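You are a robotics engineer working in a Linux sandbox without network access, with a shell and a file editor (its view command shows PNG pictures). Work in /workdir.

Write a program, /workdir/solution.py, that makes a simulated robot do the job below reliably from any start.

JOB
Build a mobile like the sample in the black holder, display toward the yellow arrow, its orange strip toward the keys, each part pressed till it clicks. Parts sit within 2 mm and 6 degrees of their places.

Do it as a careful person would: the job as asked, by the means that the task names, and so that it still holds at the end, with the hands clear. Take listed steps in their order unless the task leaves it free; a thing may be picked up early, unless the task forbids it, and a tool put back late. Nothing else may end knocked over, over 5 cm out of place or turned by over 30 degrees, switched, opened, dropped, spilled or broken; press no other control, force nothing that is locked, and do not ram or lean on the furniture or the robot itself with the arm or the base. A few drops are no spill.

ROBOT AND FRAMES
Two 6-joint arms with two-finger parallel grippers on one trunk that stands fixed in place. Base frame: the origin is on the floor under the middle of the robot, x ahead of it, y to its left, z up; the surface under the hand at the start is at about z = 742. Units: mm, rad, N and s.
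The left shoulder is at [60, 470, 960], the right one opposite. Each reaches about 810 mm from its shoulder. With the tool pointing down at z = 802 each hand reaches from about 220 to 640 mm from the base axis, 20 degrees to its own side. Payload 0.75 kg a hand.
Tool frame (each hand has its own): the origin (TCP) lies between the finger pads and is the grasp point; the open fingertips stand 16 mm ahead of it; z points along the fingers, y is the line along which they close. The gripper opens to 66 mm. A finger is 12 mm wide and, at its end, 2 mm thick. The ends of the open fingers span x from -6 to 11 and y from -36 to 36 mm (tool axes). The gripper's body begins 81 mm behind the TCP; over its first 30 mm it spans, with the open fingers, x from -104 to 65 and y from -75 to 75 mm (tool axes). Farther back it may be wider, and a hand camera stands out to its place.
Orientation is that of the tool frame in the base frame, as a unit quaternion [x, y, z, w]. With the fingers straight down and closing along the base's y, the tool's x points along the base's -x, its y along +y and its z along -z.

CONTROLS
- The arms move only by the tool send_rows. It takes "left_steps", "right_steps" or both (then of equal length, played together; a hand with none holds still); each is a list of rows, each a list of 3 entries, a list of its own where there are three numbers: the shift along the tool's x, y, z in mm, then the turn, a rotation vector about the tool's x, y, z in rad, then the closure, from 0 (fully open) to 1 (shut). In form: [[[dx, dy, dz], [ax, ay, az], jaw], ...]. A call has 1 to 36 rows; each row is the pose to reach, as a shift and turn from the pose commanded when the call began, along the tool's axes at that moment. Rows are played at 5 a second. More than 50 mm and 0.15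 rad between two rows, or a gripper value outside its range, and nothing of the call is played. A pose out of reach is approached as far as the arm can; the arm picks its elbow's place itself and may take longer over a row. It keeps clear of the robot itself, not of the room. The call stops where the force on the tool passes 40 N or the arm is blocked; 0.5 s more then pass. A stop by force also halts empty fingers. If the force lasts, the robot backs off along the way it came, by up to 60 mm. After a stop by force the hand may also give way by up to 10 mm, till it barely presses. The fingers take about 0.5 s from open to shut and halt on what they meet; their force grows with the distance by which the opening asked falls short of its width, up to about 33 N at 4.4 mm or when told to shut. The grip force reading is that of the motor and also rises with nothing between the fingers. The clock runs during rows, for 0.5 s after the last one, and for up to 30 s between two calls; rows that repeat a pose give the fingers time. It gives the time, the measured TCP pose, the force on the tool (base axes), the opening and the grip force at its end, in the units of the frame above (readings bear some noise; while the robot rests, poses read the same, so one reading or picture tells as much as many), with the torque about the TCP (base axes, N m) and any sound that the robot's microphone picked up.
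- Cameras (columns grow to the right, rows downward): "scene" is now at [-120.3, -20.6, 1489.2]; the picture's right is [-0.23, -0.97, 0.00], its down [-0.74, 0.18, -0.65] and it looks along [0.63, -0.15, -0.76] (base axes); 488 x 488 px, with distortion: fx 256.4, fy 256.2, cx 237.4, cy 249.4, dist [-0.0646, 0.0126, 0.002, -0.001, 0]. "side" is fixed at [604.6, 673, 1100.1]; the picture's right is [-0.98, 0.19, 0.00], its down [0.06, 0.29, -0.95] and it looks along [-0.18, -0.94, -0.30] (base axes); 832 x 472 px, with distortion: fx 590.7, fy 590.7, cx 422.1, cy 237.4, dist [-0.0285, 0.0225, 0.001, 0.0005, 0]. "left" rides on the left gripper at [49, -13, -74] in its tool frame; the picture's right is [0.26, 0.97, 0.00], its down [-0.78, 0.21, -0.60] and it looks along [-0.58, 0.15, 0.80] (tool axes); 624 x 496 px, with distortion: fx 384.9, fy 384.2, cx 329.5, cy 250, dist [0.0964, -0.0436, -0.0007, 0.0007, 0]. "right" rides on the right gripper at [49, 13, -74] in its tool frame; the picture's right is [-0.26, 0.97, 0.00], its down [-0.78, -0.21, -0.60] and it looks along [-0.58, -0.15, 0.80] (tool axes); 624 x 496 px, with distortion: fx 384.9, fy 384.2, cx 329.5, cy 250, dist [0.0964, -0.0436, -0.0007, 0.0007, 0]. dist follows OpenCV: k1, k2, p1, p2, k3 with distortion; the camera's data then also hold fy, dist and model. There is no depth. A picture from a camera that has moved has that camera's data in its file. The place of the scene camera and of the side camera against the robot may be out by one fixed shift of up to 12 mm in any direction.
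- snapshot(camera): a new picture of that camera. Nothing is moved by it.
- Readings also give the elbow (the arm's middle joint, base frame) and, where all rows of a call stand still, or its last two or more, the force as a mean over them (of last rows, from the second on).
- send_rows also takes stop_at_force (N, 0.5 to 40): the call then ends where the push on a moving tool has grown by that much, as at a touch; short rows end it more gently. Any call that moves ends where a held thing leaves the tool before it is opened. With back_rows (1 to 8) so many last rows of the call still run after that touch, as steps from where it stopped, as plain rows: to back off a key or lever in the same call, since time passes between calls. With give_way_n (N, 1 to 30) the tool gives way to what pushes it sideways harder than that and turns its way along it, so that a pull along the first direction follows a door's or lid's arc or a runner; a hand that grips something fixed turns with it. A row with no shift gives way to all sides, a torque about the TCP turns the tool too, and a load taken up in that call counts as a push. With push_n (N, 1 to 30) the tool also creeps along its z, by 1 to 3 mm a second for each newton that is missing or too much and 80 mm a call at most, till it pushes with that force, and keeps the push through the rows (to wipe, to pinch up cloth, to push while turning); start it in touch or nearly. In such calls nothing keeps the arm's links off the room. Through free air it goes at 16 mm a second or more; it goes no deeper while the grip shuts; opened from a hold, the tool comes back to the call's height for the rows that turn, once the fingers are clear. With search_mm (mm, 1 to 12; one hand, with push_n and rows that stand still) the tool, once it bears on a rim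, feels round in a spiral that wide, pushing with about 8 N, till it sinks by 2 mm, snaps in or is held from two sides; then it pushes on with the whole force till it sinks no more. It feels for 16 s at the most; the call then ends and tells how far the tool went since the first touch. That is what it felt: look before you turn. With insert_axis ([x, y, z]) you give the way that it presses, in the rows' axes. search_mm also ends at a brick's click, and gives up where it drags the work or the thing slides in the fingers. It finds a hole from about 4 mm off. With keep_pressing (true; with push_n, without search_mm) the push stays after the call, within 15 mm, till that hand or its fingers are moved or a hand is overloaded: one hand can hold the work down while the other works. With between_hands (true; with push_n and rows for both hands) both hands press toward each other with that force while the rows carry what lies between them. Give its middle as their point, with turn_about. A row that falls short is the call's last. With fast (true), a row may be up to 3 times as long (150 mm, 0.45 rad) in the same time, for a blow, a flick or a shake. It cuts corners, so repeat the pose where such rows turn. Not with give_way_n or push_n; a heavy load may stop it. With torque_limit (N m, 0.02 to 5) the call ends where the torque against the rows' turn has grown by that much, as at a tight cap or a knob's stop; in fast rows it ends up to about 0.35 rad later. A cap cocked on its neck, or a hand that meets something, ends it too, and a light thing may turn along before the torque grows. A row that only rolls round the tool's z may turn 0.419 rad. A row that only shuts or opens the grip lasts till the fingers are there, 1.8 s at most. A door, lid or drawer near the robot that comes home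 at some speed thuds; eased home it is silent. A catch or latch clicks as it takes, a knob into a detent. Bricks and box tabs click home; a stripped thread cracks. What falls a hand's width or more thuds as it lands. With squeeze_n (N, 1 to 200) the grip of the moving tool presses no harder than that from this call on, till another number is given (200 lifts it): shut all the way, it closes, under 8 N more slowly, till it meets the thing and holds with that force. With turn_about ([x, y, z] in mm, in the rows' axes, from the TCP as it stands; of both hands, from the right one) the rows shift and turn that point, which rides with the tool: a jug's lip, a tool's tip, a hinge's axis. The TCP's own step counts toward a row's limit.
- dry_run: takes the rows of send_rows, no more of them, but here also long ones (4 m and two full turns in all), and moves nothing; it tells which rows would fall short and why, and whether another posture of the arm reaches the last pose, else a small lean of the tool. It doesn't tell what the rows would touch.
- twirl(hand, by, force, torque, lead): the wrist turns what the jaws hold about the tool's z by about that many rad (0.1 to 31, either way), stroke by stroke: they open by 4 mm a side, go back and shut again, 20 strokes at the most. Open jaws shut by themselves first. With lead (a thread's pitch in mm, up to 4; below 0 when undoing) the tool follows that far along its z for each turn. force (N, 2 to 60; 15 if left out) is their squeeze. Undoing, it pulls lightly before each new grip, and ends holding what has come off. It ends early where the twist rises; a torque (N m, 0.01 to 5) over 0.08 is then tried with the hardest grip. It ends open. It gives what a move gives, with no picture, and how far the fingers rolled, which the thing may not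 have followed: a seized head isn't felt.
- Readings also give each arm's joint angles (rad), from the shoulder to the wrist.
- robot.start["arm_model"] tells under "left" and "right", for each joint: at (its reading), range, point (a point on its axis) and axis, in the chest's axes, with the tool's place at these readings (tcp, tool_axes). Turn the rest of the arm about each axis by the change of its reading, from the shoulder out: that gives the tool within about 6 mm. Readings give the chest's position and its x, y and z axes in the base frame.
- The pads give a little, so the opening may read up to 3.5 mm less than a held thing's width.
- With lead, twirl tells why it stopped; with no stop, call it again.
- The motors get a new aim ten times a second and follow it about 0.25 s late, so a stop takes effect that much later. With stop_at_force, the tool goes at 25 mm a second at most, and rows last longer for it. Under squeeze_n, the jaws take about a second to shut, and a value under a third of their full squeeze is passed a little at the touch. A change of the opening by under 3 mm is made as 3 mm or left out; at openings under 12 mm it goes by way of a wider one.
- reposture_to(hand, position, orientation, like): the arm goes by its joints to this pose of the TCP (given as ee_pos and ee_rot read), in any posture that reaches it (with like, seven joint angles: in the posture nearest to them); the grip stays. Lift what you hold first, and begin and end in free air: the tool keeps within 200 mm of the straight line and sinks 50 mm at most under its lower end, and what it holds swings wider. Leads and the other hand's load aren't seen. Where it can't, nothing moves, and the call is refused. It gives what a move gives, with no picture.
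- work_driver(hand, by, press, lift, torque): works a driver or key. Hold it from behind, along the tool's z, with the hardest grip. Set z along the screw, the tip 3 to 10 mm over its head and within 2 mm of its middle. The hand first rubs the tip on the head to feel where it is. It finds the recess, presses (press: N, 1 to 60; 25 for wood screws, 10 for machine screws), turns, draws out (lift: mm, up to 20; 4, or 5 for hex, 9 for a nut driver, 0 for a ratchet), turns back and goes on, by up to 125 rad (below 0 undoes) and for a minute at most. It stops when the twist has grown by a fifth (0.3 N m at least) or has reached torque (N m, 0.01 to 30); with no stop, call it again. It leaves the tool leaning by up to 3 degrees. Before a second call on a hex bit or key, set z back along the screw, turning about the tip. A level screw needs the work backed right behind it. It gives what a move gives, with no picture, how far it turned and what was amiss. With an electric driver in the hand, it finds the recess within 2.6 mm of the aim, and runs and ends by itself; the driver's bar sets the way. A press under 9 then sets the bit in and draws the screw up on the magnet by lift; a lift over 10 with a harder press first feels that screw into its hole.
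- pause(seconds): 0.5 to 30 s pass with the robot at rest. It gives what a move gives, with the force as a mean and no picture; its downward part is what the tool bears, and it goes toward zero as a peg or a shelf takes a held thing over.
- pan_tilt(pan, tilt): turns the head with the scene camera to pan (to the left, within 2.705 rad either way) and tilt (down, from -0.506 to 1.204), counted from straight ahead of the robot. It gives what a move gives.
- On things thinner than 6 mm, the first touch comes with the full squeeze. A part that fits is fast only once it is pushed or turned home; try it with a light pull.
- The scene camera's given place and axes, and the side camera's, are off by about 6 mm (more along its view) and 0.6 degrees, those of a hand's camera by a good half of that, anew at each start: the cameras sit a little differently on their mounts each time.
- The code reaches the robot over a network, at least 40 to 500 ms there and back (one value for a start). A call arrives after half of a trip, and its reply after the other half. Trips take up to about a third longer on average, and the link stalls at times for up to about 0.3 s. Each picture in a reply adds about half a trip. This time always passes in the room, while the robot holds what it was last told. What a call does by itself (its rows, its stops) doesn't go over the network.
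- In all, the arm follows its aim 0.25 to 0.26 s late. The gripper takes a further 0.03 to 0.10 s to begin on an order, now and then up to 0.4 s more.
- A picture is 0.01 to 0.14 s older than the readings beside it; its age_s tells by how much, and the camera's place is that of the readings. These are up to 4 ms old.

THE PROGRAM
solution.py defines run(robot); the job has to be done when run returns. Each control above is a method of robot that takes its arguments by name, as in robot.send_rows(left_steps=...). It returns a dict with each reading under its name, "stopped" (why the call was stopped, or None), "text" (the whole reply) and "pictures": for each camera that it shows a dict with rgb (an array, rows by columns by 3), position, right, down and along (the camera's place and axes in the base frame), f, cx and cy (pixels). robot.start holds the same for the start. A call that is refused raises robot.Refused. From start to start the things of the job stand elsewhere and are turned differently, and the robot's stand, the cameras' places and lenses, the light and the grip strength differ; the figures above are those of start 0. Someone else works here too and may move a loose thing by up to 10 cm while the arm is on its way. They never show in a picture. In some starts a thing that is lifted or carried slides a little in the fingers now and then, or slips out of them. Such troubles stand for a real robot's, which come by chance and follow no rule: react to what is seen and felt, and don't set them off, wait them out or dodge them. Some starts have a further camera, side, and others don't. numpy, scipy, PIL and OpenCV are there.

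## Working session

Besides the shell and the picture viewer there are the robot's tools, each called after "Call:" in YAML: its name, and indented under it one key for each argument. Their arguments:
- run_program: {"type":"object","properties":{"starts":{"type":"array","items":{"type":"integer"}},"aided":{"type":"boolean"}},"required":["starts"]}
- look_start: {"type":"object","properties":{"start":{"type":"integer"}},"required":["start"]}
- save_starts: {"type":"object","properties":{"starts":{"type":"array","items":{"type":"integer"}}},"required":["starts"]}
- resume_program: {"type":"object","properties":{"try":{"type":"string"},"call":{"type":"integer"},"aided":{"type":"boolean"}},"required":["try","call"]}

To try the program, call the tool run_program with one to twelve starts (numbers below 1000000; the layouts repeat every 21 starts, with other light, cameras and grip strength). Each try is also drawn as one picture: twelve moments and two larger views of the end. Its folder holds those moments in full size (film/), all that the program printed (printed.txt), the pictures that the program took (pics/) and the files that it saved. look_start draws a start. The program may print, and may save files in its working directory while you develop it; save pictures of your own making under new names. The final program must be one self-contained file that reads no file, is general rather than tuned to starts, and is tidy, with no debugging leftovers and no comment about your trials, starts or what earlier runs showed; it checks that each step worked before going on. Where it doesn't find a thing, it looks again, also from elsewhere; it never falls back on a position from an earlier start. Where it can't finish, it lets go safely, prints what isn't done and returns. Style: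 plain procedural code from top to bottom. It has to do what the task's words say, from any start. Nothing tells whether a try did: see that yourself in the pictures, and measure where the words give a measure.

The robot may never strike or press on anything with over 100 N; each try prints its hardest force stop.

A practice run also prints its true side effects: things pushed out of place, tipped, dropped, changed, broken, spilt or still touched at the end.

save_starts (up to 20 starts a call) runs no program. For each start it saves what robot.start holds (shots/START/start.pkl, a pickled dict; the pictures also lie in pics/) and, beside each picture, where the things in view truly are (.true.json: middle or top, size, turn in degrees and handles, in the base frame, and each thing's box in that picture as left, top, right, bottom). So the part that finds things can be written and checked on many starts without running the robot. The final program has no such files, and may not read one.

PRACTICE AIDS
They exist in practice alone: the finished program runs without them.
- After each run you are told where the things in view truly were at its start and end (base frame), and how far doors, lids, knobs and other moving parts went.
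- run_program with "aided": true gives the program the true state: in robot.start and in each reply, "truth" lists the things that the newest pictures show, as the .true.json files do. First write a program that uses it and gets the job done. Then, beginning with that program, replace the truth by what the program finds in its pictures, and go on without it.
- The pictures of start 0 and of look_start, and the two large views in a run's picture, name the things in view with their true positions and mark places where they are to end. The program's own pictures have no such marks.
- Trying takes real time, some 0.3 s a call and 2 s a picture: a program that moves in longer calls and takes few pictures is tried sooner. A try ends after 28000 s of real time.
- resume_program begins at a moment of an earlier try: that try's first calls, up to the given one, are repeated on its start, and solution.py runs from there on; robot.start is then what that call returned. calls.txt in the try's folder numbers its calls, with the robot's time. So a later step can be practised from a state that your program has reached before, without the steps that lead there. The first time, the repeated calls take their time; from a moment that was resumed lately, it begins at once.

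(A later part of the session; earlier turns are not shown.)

```bash
cd /workdir && cat src/g_assemble.py
```

```text
# ---------------------------------------------------------------- choosing grips

GRIP_SPOTS = {"body": [(0, y, 1.8) for y in (0, -18, 18, -34, 34)], "display": [(0, 0, 1.3)], "cap": [(0, 0, 3.2)],
              "cover": [(0, y, 1.2) for y in (13.8, -10, 34, -30)]}
PRESS_SPOT = {"display": (0, 0, 4), "cap": (0, 0, 6.6), "cover": (0, 13.8, 5)}
PROUD = {"body": 0.0, "display": 1.0, "cap": 1.2, "cover": 1.0}
DETOUR = 0.5
HEADINGS = np.arange(4) * np.pi / 2
LEANS = np.radians((-48, -44, -38, -32, -26, -20, -14, -8, -3, 3, 8, 14, 20, 26, 32, 37, 41))
SKEWS = (0, -0.2, 0.2, -0.42, 0.42)
TIGHT_SPOTS = [(np.linspace(-0.55, 0.55, 23), (0, 0, 0), 11)] + [(SKEWS, (x, 0, z), 7) for z in (0, 1.7) for x in (0, -4, 4)]


def lowest_corner(lean):
    return TIP - X * np.sign(lean) * 5.85


def tip_pose(point, heading, lean):
    """Tool pose with the fingertips' lowest corner at the point's height, their bearing part right over it."""
    inward = 5.85 * max(0.0, 1 - abs(lean) / 0.61)
    held = lowest_corner(lean) + X * np.sign(lean) * inward
    return tool_pose(np.add(point, Z * inward * np.sin(abs(lean))), heading, lean, held)


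def grips(part, skews=(0.0,), shift=(0, 0, 0), spare=12):
    """Ways to hold a part: the tool's pose in the part's frame, the opening, and how much less sure the hold is.

    A skewed grip turns the part square as it shuts. The shift counts along the fingertips' edge, across it and up.
    After setbacks with the part, chance has a say in the cost, so that other grips get tried.
    """
    width, length, _ = SIZES[part.kind]
    spots, chance = GRIP_SPOTS[part.kind], np.random.default_rng(part.setbacks)
    return [Record(tool=tip_pose(moved(frame(spot, Z * heading), shift), heading + skew, lean), heading=heading,
                   skew=skew, lean=lean, opening=min(OPEN, across + spare),
                   cost=2 * (lean - 0.1) ** 2 + 3 * abs(skew) + 0.012 * abs(spot[1] - spots[0][1])
                   + 0.3 * np.linalg.norm(shift) + 0.1 * (12 - spare) + chance.uniform(0, 0.5 * part.setbacks))
            for heading, side in zip(HEADINGS, (length, width) * 2) for skew in skews
            for across in [side / np.cos(skew) + 11.7 * np.tan(abs(skew))] if across < OPEN - 3.5
            for spot in spots for lean in LEANS]


def work_cost(job, arm, tool, opening, tall, low=None):
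    """How awkward it is to work in this pose and above it; infinite where the arm or the fingers don't get there."""
    joints = joints_for(arm, tool)
    if not within_range(joints):
        return np.inf
    above, points = joints_for(arm, hovering(tool)), hand_points(tool, opening)
    headroom, room = gap(points, tall), gap(points, low) if low else np.inf
    if not within_range(above) or headroom < 2.5 or room < 1 or points[:, 2].min() < job.mat_z + 0.3:
        return np.inf
    elbow = min(joints[2], above[2])
    return (4 * max(0, 0.95 - elbow) ** 2 + 15 * max(0, 0.45 - elbow) + max(0, 0.7 - joints[4]) ** 2
            + 1 / room + (6 / headroom) ** 2)


def ranked(options):
    return sorted((option for option in options if option[0] < np.inf), key=lambda option: option[0])


def seat_of(job, part):
    base = job.holder if part.kind == "body" else job.parts["body"]
    return pose_of(base.place) @ frame(SEATS[part.name])


def seat_grips(job, part):
    """Cost, arm and grip of each way to hold the part in its seat, the best first."""
    seat, tall = seat_of(job, part), furniture(job)
    ways = ranked((grip.cost + work_cost(job, arm, seat @ grip.tool, grip.opening, tall), arm, grip)
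                  for arm in job.arms.values() for grip in grips(part) if -0.5 < grip.lean < 0.67)
    if not ways:
        raise Trouble(f"no grip reaches the seat of the {part.name}")
    return ways


def on_mat(job, points):
    """Whether these points lie well within the mat and ahead of the robot's deck."""
    x, y, _ = moved(np.linalg.inv(pose_of(job.holder.place)), points).T
    return abs(x).max() < 255 and y.min() > -190 and points[:, 0].min() > 230


def free_spots(job, part):
    """Cost and pose of free spots on the mat, first those from which one grip takes the part to its seat."""
    tall, low, holder = furniture(job), obstacles(job, part), pose_of(job.holder.place)
    ends = list({(arm.hand, grip.heading, grip.cost // 0.3): (cost, arm, grip)
                 for cost, arm, grip in seat_grips(job, part)[::-1]}.values())
    spots = []
    for x, y, yaw in np.random.default_rng(0).uniform((-220, -150, 0), (220, 130, 2 * np.pi), (8000, 3)):
        pose = holder @ frame((x, y, 0), Z * yaw)
        points = part_points(part, pose)
        room = gap(points, low + tall)
        if room > 10 and on_mat(job, points):
            onward = min(cost + work_cost(job, arm, pose @ grip.tool, grip.opening, tall, low) for cost, arm, grip in ends)
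            spots.append((min(onward, 9) + 3 / room + np.hypot(x, y) / 1000, pose))
        if len(spots) == 300:
            break
    return ranked(spots)


def pick_grips(job, part):
    """Cost, arm and grip of each way to pick the part up, the best first; in a tight spot, of less sure ways."""
    pose, tall, low = pose_of(part.place), furniture(job), obstacles(job, part)
    ways = []
    for choice in [(SKEWS,), *TIGHT_SPOTS]:
        ways = ranked(ways + [(grip.cost + work_cost(job, arm, pose @ grip.tool, grip.opening, tall, low), arm, grip)
                              for grip in grips(part, *choice) for arm in job.arms.values()])
        if ways and ways[0][0] < 3:
            break
    if not ways:
        raise Trouble(f"no grip reaches the {part.name}")
    return ways


def plan_move(job, part):
    """Arm and grip to pick the part up with, and whether they also serve at its seat."""
    pose, tall, low = pose_of(part.place), furniture(job), obstacles(job, part)
    starts, ends = pick_grips(job, part), seat_grips(job, part)
    plans = ranked((cost + work_cost(job, arm, pose @ grip.tool, grip.opening, tall, low), arm, grip, True)
                   for cost, arm, grip in ends)
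    if not plans or plans[0][0] > starts[0][0] + ends[0][0] + DETOUR:
        spots = free_spots(job, part)[:60]
        plans += [(cost + onward + work_cost(job, arm, spot @ grip.tool, grip.opening, tall, low) + DETOUR, arm, grip, False)
                  for cost, arm, grip in starts[:50] for onward, spot in spots]
    return ranked(plans + [(99, *starts[0][1:], False)])[0][1:]


# ---------------------------------------------------------------- handling

def hover(job, arm, tool):
    """Go above this tool pose and look."""
    go_to(job, arm, joints_for(arm, hovering(tool)))
    return observe(job, arm)


def look_closely(job, arm, part, tool):
    """Go above the part for a tool pose given in its frame. Tells whether it still lies where it was thought to."""
    expected = pose_of(part.place)
    above = hover(job, arm, expected @ tool)
    others = (look_at(job, arm, expected[:3, 3], reach, 0.5) for reach in (170, 230))
    if part.seen is not above and not any(view and part.seen is view for view in others):
        part.place, job.lost_at[part.name] = None, expected[:3, 3]
        return False
    change = step_between(expected, pose_of(part.place))
    if np.linalg.norm(change[:3]) > 8 or np.linalg.norm(change[3:]) > 0.2:
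        return False
    if part.seen is not above:
        go_to(job, arm, joints_for(arm, hovering(pose_of(part.place) @ tool)))
    return True


def unsettle(job, part):
    """A part that was touched may have shifted, so its next sighting starts afresh."""
    play = (0.7, 0.7, 0.15, 0.007) if part.seated else (100, 100, part.place.play[2], 1)
    part.place = new_place(job, pose_of(part.place), part.place.height, play)


def pick_up(job, part, arm, grip):
    """Grip the part and lift it. Tells whether it was still there to be taken."""
    if not look_closely(job, arm, part, grip.tool):
        return False
    pose = pose_of(part.place)
    tool = pose @ grip.tool
    if gap(hand_points(tool, grip.opening), obstacles(job, part)) < 0.3:
        raise Trouble(f"something is in the fingers' way at the {part.name}")
    arm.jaw = 1 - grip.opening / OPEN
    move_to(job, arm, raised(tool, 9), rest=2)
    miss = lower(job, arm, tool, TIP, 1.0)
    unsettle(job, part)
    if miss[2] < -1.3 or np.hypot(*miss[:2]) > 2.5:
        raise Trouble(f"the fingers did not get down to the {part.name}")
    held = np.linalg.inv(tool_now(arm)) @ pose @ frame(turn=Z * grip.skew)
    held[1, 3] = 0.0
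    set_opening(job, arm, 0)
    job.robot.note("grip", (part.name, miss, miss_of(arm, tool, TIP), arm.width, grip.opening))  # dev
    if arm.width < EMPTY:
        raise Trouble(f"the fingers missed the {part.name}")
    arm.load, part.place = Record(part=part, pose=held, sure=False), None
    withdraw(job, arm)
    return True


def let_go(job, arm, height, height_play):
    """Open the fingers a little over the part, which then lies at this height above the mat, and rise."""
    load, opening = arm.load, min(OPEN, arm.width + 7)
    pose = tool_now(arm) @ load.pose
    set_opening(job, arm, opening)
    if arm.width < opening - 2:
        set_opening(job, arm, 0)
        raise Trouble(f"the fingers had no room to let go of the {load.part.name}")
    arm.load, load.part.place = None, new_place(job, pose, height, (100, 100, height_play, 1))
    withdraw(job, arm)


def touch_down(job, arm, tool, point, tolerance):
    """Lower a point of the tool till it bears lightly about where this pose has it."""
    lower(job, arm, raised(tool, -1), point, tolerance)
    push(job, arm, point, (4,))


def put_aside(job, arm):
    """Lay the held part on a free spot of the mat."""
    for _ in range(3):
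        tall, low, held = furniture(job), obstacles(job), np.linalg.inv(arm.load.pose)
        spots = ranked((cost + work_cost(job, arm, raised(spot, 4) @ held, min(OPEN, arm.width + 14), tall, low), spot)
                       for cost, spot in free_spots(job, arm.load.part))
        if not spots:
            raise Trouble(f"there is no free spot for the {arm.load.part.name}")
        pose = spots[0][1]
        hover(job, arm, pose @ held)
        if gap(part_points(arm.load.part, pose), obstacles(job)) > 8:
            break
    tool, middle = pose @ np.linalg.inv(arm.load.pose), arm.load.pose[:3, 3]
    move_to(job, arm, raised(tool, 7))
    lower(job, arm, raised(tool, -0.5), middle, 3.0)
    let_go(job, arm, 0.0, 0.15)


def set_in(job, arm):
    """Lay the held part into its seat. Tells whether it got there; if not it is still held."""
    load, part, clicks = arm.load, arm.load.part, job.clicks
    hover(job, arm, seat_of(job, part) @ np.linalg.inv(load.pose))
    if not load.sure:
        return False
    pose = raised(seat_of(job, part), PROUD[part.kind])
    tool, middle, boxes = pose @ np.linalg.inv(load.pose), load.pose[:3, 3], obstacles(job)
    fall = next((height for height in np.arange(0, 8, 0.25)
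                 if gap(hand_points(raised(tool, height), arm.width + 7), boxes) > 0.4), 8)
    move_to(job, arm, raised(tool, fall + 8))
    if fall:
        miss = lower(job, arm, raised(tool, fall), middle, 0.6)
    else:
        for _ in range(3):
            touch_down(job, arm, tool, middle, 0.8)
            slide(job, arm, tool, middle, 0.3)
            miss = miss_of(arm, tool, middle)
            if miss[2] > -1.6:
                break
    job.robot.note("set_in", (part.name, fall, miss, step_between(pose, tool_now(arm) @ load.pose)))  # dev
    if part.kind != "body":
        unsettle(job, job.parts["body"])
    if job.clicks == clicks and (np.hypot(*miss[:2]) > 1.2 or miss[2] < -1.6 or (fall and miss[2] > 0.9)):
        withdraw(job, arm)
        return False
    let_go(job, arm, pose[2, 3] - job.mat_z, 0.3)
    part.presses = 0
    return True


def move_part(job, part):
    """Take a loose part to its seat, or to a spot where it can be gripped better."""
    arm, grip, direct = plan_move(job, part)
    job.robot.note("plan", (part.name, arm.hand, direct, grip.heading, grip.cost, step_of(grip.tool), pose_of(part.place)))  # dev
    if not pick_up(job, part, arm, grip):
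        return
    if not direct:
        put_aside(job, arm)
    elif not any(set_in(job, arm) for _ in range(4)):
        raise Trouble(f"the {part.name} did not go into its seat")


def in_seat(job, part):
    """Whether the part lies near enough to its seat to be eased in and pressed."""
    offset = step_between(seat_of(job, part), pose_of(part.place))
    return np.hypot(*offset[:2]) < 4 and abs(offset[2]) < 4 and abs(offset[5]) < 0.25


def press(job, part):
    """Press a part that lies in its seat till it clicks, with the corner of the shut fingertips."""
    seat, tall = seat_of(job, part), furniture(job)
    options = ranked((work_cost(job, arm, seat @ tool, OPEN, tall) + 2 * (lean - 0.1) ** 2
                      + 0.5 * abs(joints_for(arm, seat @ tool) - arm.joints).max(), arm, tool, lowest_corner(lean))
                     for arm in job.arms.values() for heading in HEADINGS for lean in LEANS if 0.1 < abs(lean) < 0.67
                     for tool in [tool_pose(PRESS_SPOT[part.kind], heading, lean, lowest_corner(lean))])
    _, arm, tool, corner = options[0]
    if not look_closely(job, arm, part, tool) or not in_seat(job, part):
        return
    pose, seat, clicks = pose_of(part.place), seat_of(job, part), job.clicks
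    job.robot.note("lies", (part.name, part.presses, step_between(seat, pose)))  # dev
    part.presses += 1
    arm.jaw = 1.0
    move_to(job, arm, raised(pose @ tool, 7), rest=3)
    touch_down(job, arm, pose @ tool, corner, 0.6)
    job.robot.note("touch", (part.name, miss_of(arm, pose @ tool, corner)))  # dev
    if np.hypot(*step_between(seat, pose)[:2]) > 0.6:
        slide(job, arm, seat @ np.linalg.inv(pose) @ tool_now(arm), corner, 0.35)
    else:
        slide(job, arm, seat @ tool, corner, 1.0)
    for forces in ((10, 16), (20, 24), (28, 32)):
        push(job, arm, corner, forces)
        job.robot.note("push", (part.name, forces, miss_of(arm, seat @ tool, corner), job.clicks - clicks))  # dev
        if job.clicks > clicks:
            break
    unsettle(job, part)
    unsettle(job, job.parts["body"])
    withdraw(job, arm)


def check_body(job, body):
    """The body has no catch: it is home when it lies flat between the holder's brackets."""
    _, arm, grip = min(seat_grips(job, body), key=lambda way: distance(tool_now(way[1]), seat_of(job, body)))
    if look_closely(job, arm, body, grip.tool):
        offset = step_between(seat_of(job, body), pose_of(body.place))
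        job.robot.note("lies", (body.name, 0, offset))  # dev
        body.seated = np.hypot(*offset[:2]) < 1.5 and abs(offset[2]) < 1 and abs(offset[5]) < 0.025
        body.presses = MOST_PRESSES


# ---------------------------------------------------------------- the job

MOST_PRESSES, MOST_SETBACKS = 3, 8
STAGES = (["body"], ["display"], list(KEY_PLACES), ["cover"])


def recover(job):
    """Get each hand empty and clear of the work, as it may not be after a step that went wrong."""
    for arm in job.arms.values():
        points = hand_points(tool_now(arm), arm.width)
        if min(points[:, 2].min() - job.mat_z, gap(points, obstacles(job) + furniture(job)[:1])) < 12:
            if not arm.load and arm.width > EMPTY:
                set_opening(job, arm, arm.width + 4)
            withdraw(job, arm)
        if arm.load:
            put_aside(job, arm)


def next_step(job, part):
    if not part.place:
        survey(job, [part], job.lost_at.get(part.name, job.holder.place.numbers[:3]))
        if not part.place:
            part.setbacks += MOST_SETBACKS // 2
    elif not in_seat(job, part) or part.presses >= MOST_PRESSES:
        move_part(job, part)
    elif part.kind == "body":
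        check_body(job, part)
    else:
        press(job, part)


def fit_part(job, part):
    """Work on one part, a step at a time as its state asks, till it is home or has had too many setbacks."""
    clicks, part.setbacks = job.clicks, 0
    for _ in range(30):
        job.robot.tag = part.name  # dev
        try:
            recover(job)
            next_step(job, part)
        except Trouble as trouble:
            print(f"{part.name}: {trouble}")
            part.setbacks += 1
        if job.clicks > clicks and part.place and in_seat(job, part):
            part.seated = True
        if part.seated or part.setbacks >= MOST_SETBACKS:
            return


def run(robot):
    job = Record(robot=robot, arms={hand: new_arm(robot.start, hand) for hand in SHOULDER}, places=[], sightings=[],
                 mat_z=MAT_Z, holder=new_part("holder"), parts={name: new_part(name) for name in SEATS}, rest=None,
                 clicks=0, lost_at={})
    job = robot.resumed(job)  # dev
    try:
        for arm in job.arms.values():
            anchor(job, arm)
        if not job.holder.place:  # dev-block
            find_holder(job)
            for arm in job.arms.values():
                calibrate_arm(job, arm)
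            survey(job, job.parts.values(), job.holder.place.numbers[:3])
        for stage in STAGES:
            parts = [job.parts[name] for name in stage]
            for part in parts * 2:
                if not part.seated:
                    robot.checkpoint(job, part.name)  # dev
                    fit_part(job, part)
            if not all(part.seated for part in parts):
                raise Trouble("the next parts cannot go on")
    except Trouble as trouble:
        print(f"Stopped: {trouble}. Not fitted:", ", ".join(part.name for part in job.parts.values() if not part.seated))
    try:
        recover(job)
        for arm in job.arms.values():
            park(job, arm)
    except Trouble as trouble:
        print(f"The hands are not clear: {trouble}")
```

```bash
cd /workdir && cat build.py harness.py ed.py ana.py rp.py dbg.py; ls runs | tail -30; cat solution.py
```

```text
import glob,re,sys,shutil
def source(): return ''.join(open(f).read() for f in sorted(glob.glob('/workdir/src/*.py'))).rstrip()+'\n'
def final():
    out=[]; indent=None
    for line in source().split('\n'):
        depth=len(line)-len(line.lstrip())
        if indent is not None and depth<=indent: indent=None
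        if line.endswith('# dev-block'): indent=depth; continue
        if line.endswith('# dev'): continue
        out.append(line[4:] if indent is not None else line)
    return '\n'.join(out)
def dev(ck=None):
    open('/workdir/sol.py','w').write(source())
    open('/workdir/solution.py','w').write(f'''import sys
sys.path.insert(0,'/workdir')
import sol, harness
def run(robot):
    spy=harness.Spy(robot,{ck!r})
    try: sol.run(spy)
    finally: spy.save()
''')
if __name__=='__main__':
    if sys.argv[1:]==['final']: open('/workdir/solution.py','w').write(final())
    else: dev(*sys.argv[1:])
# dev only: logs every call of the program
import pickle, time, numpy as np
class Spy:
    def __init__(s,robot,ck=None): s._r=robot; s.start=robot.start; s.Refused=robot.Refused; s.log=[('start',{},robot.start,'')]; s.tag=''; s.t0=time.time(); s.ck=ck; s.n=0
    def __getattr__(s,n):
        f=getattr(s._r,n)
        def call(**k):
            r=f(**k); s.n+=1; s.log.append((n,k,r,s.tag)); return r
        return call
    def note(s,n,x): s.log.append((n,{'n':s.n},pickle.loads(pickle.dumps(x)),s.tag))
    def resumed(s,job):
        if not s.ck: return job
        job=pickle.load(open('/workdir/runs/'+s.ck,'rb')); job.robot=s; s.n=job.n
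        import sol; sol.take_reading(job,{**s.start,'text':''}) if 'left_ee_pos' in s.start else None
        return job
    def checkpoint(s,job,name):
        name={'*':'star','#':'hash'}.get(name,name); parts=[job.holder,*job.parts.values()]; seen=[p.seen for p in parts]
        for p in parts: p.seen=None
        job.robot=None; job.n=s.n; pickle.dump(job,open(f'ck_{name}.pkl','wb')); job.robot=s
        for p,v in zip(parts,seen): p.seen=v
        s.note('checkpoint',name); s.job=job
    def save(s):
        if 'job' in s.__dict__: s.checkpoint(s.job,'last')
        pickle.dump(s.log,open('log.pkl','wb')); print('calls',s.n,'real %.0fs cpu %.0fs'%(time.time()-s.t0,time.process_time()))
def sub(f,a,b,n=1):
    import glob
    f=glob.glob(f'/workdir/src/{f}*.py')[0]; s=open(f).read(); assert a in s,(f,a); open(f,'w').write(s.replace(a,b,n))
import sys,pickle,numpy as np,glob,os
from sol import *
np.set_printoptions(precision=1,suppress=True,linewidth=200)
D4=np.array([1,1,1,57.3]); D6=np.array([1,1,1,57.3,57.3,57.3])
def notes(run):
    f=f'runs/{run}/notes.pkl'
    if not os.path.exists(f):
        L=pickle.load(open(f'runs/{run}/log.pkl','rb'))
        for n,k,r,tag in L:
            if isinstance(r,dict) and 'pictures' in r: r['pictures']={c:{a:b for a,b in p.items() if a!='rgb'} for c,p in r['pictures'].items()}
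        pickle.dump(L,open(f,'wb'))
    return pickle.load(open(f,'rb'))
f=lambda a:'('+' '.join('%.1f'%x for x in a)+')'
def lean_of(g): 
    T=frame(g[:3],g[3:]); h=T[:2,0]/np.linalg.norm(T[:2,0]); return np.degrees(np.arcsin(T[:2,2]@h))
def story(run,only=None):
    line=''
    for n,k,r,tag in notes(run):
        if only and tag not in only: continue
        if n=='plan': print(line); line=f"@{k['n']} {r[0]} {r[1][0]}{'!' if r[2] else '~'} h{np.degrees(r[3]):.0f} l{lean_of(r[5]):.0f}"
        elif n=='grip': line+=f" grip{f(r[2][:3])}w{r[3]}"
        elif n=='load': line+=f" L{r[1] or 0:.2f}{f((r[2]*D6)[[0,1,2,5]]) if r[2] is not None else ''}"
        elif n=='set_in': line+=f" in{r[1]}{f((r[3]*D6)[[0,1,2,5]])}"
        elif n=='lies': line+=f" lies{f((r[2]*D6)[[0,1,5]])}"
        elif n=='touch': line+=f" t{f(r[1][:3])}"
        elif n=='push': line+=f" {r[1][-1]}:{r[2][2]:.1f}{'*'*r[3]}"
        elif isinstance(r,dict) and r.get('stopped'): line+=' STOP '+r['stopped']
        elif isinstance(r,dict) and 'text' in r and n!='start':
            h=[l for l in r['text'].split('\n') if l.startswith('heard') and l!='heard: snap']
            if h: line+=' '+h[0]
    print(line)
if __name__=='__main__': story(sys.argv[1],sys.argv[2:])
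# replay helper: every hand-camera picture of a run with the state around it
from dbg import *
import copy
def shots(run):
    L=pickle.load(open(f'/workdir/runs/{run}/log.pkl','rb')); st=L[0][2]; last=st; i=0; out=[]; state={}; errors={h:np.zeros(12) for h in SHOULDER}; cur=None
    mounts={h:new_arm(st,h) for h in SHOULDER} if 'left' in st['pictures'] and 'right' in st['pictures'] else None
    for n,k,r,tag in L[1:]:
        if isinstance(r,dict) and 'text' in r:
            i+=1
            if 'left_width' in r: last=r
            if n=='snapshot' and k['camera'] in SHOULDER:
                h=k['camera']; arm=copy.copy(mounts[h]); arm.width=last.get(h+'_width',66); arm.errors=errors[h]
                cur=Record(i=i,hand=h,arm=arm,pic=r['pictures'][h],truth=r.get('truth'),tag=tag,load=state.get(h),notes=[],run=run); out.append(cur)
        elif n=='state': state[r[0]]=r[4]
        elif n=='observe': errors[cur.hand]=cur.arm.errors=r[2]; cur.mat_z=r[3]; cur.places=r[4]; cur.entries=r[0]
        elif cur and n in('load','known','large','phone','seated'): cur.notes.append((n,r))
    return out
def view_of(s): return new_view(s.arm,s.pic)
def gam(im): return (np.clip(im/255,0,1)**0.75*255).astype(np.uint8)[...,::-1].copy()
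import build; open('/workdir/sol.py','w').write(build.source())
from sol import *
import sol, pickle, time, sys
from plot import grid, panel
np.set_printoptions(precision=2,suppress=True,linewidth=170)
def draw(im,view,edges,pose,col=(255,0,255),k=1):
    for u in project(view,moved(pose,edges[:,:3])): cv2.circle(im,tuple(np.round((u+.5)*k-.5).astype(int).tolist()),0 if k==1 else 1,col,-1)
def base(view):
    im=(np.clip(view.rgb/255,0,1)**0.75*255).astype(np.uint8)
    c,_=cv2.findContours(view.free,cv2.RETR_LIST,cv2.CHAIN_APPROX_SIMPLE); cv2.drawContours(im,c,-1,(255,128,0))
    return im
def load(run):
    L=pickle.load(open(f'/workdir/runs/{run}/log.pkl','rb')); st=L[0][2]
    job=Record(arms={h:new_arm(st,h) for h in ('left','right')},places=[],sightings=[],mat_z=MAT_Z)
    P=[]; last=st; T={}
    for n,k,r,tag in L:
        if not isinstance(r,dict): continue
        for t in r.get('truth',[]): T[t['name']]=t
        if 'left_width' in r: last=r
        if n=='snapshot' and k['camera'] in job.arms: P.append((k['camera'],r['pictures'][k['camera']],last,tag,r.get('truth')))
    return L,job,P,T
def mk(job,p):
    arm=job.arms[p[0]]; arm.width=p[2][p[0]+'_width']; return new_view(arm,p[1])
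NAMES={'body':'keypad phone body','display':'small display','cover':'red front cover'}
KEYS=dict(zip('call end one two three four five six seven eight nine star zero hash'.split(),'call end 1 2 3 4 5 6 7 8 9 * 0 #'.split()))
RUNS=['010_start%d'%s for s in (0,1,3,5,8,13,15,16,18,20)]
def views(run,job):
    L=pickle.load(open(f'/workdir/runs/{run}/log.pkl','rb')); last=L[0][2]; out=[]
    for n,k,r,tag in L:
        if not isinstance(r,dict): continue
        if 'left_width' in r: last=r
        if n=='snapshot' and k['camera'] in job.arms:
            arm=job.arms[k['camera']]; arm.width=last.get(k['camera']+'_width',66); v=new_view(arm,r['pictures'][k['camera']]); v.tag=tag; v.width=arm.width; out.append(v)
    return out
def ck(path): 
    job=pickle.load(open('/workdir/runs/'+path,'rb')); job.robot=Record(note=lambda *a:None); return job
DEG=np.array([1,1,1,57.3,57.3,57.3])
def drawfit(v,edges,fit,k=2):
    im=cv2.resize(base(v),None,fx=k,fy=k); e=edges[fit.used]
    draw(im,v,e[fit.agree],fit.pose,(0,255,0),k); draw(im,v,e[~fit.agree],fit.pose,(255,0,0),k); return im[...,::-1].copy()
019_start3
020_start3
021_start13
021_start3
022_start0
022_start1
022_start10
022_start13
022_start15
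022_start2
022_start4
022_start5
022_start6
022_start7
022_start8
022_start9
023_start0
024_start0
025_start0
025_start11
025_start12
025_start13
025_start14
025_start16
025_start17
025_start18
025_start19
025_start2
025_start20
025_start4
import sys
sys.path.insert(0,'/workdir')
import sol, harness
def run(robot):
    spy=harness.Spy(robot,None)
    try: sol.run(spy)
    finally: spy.save()
```

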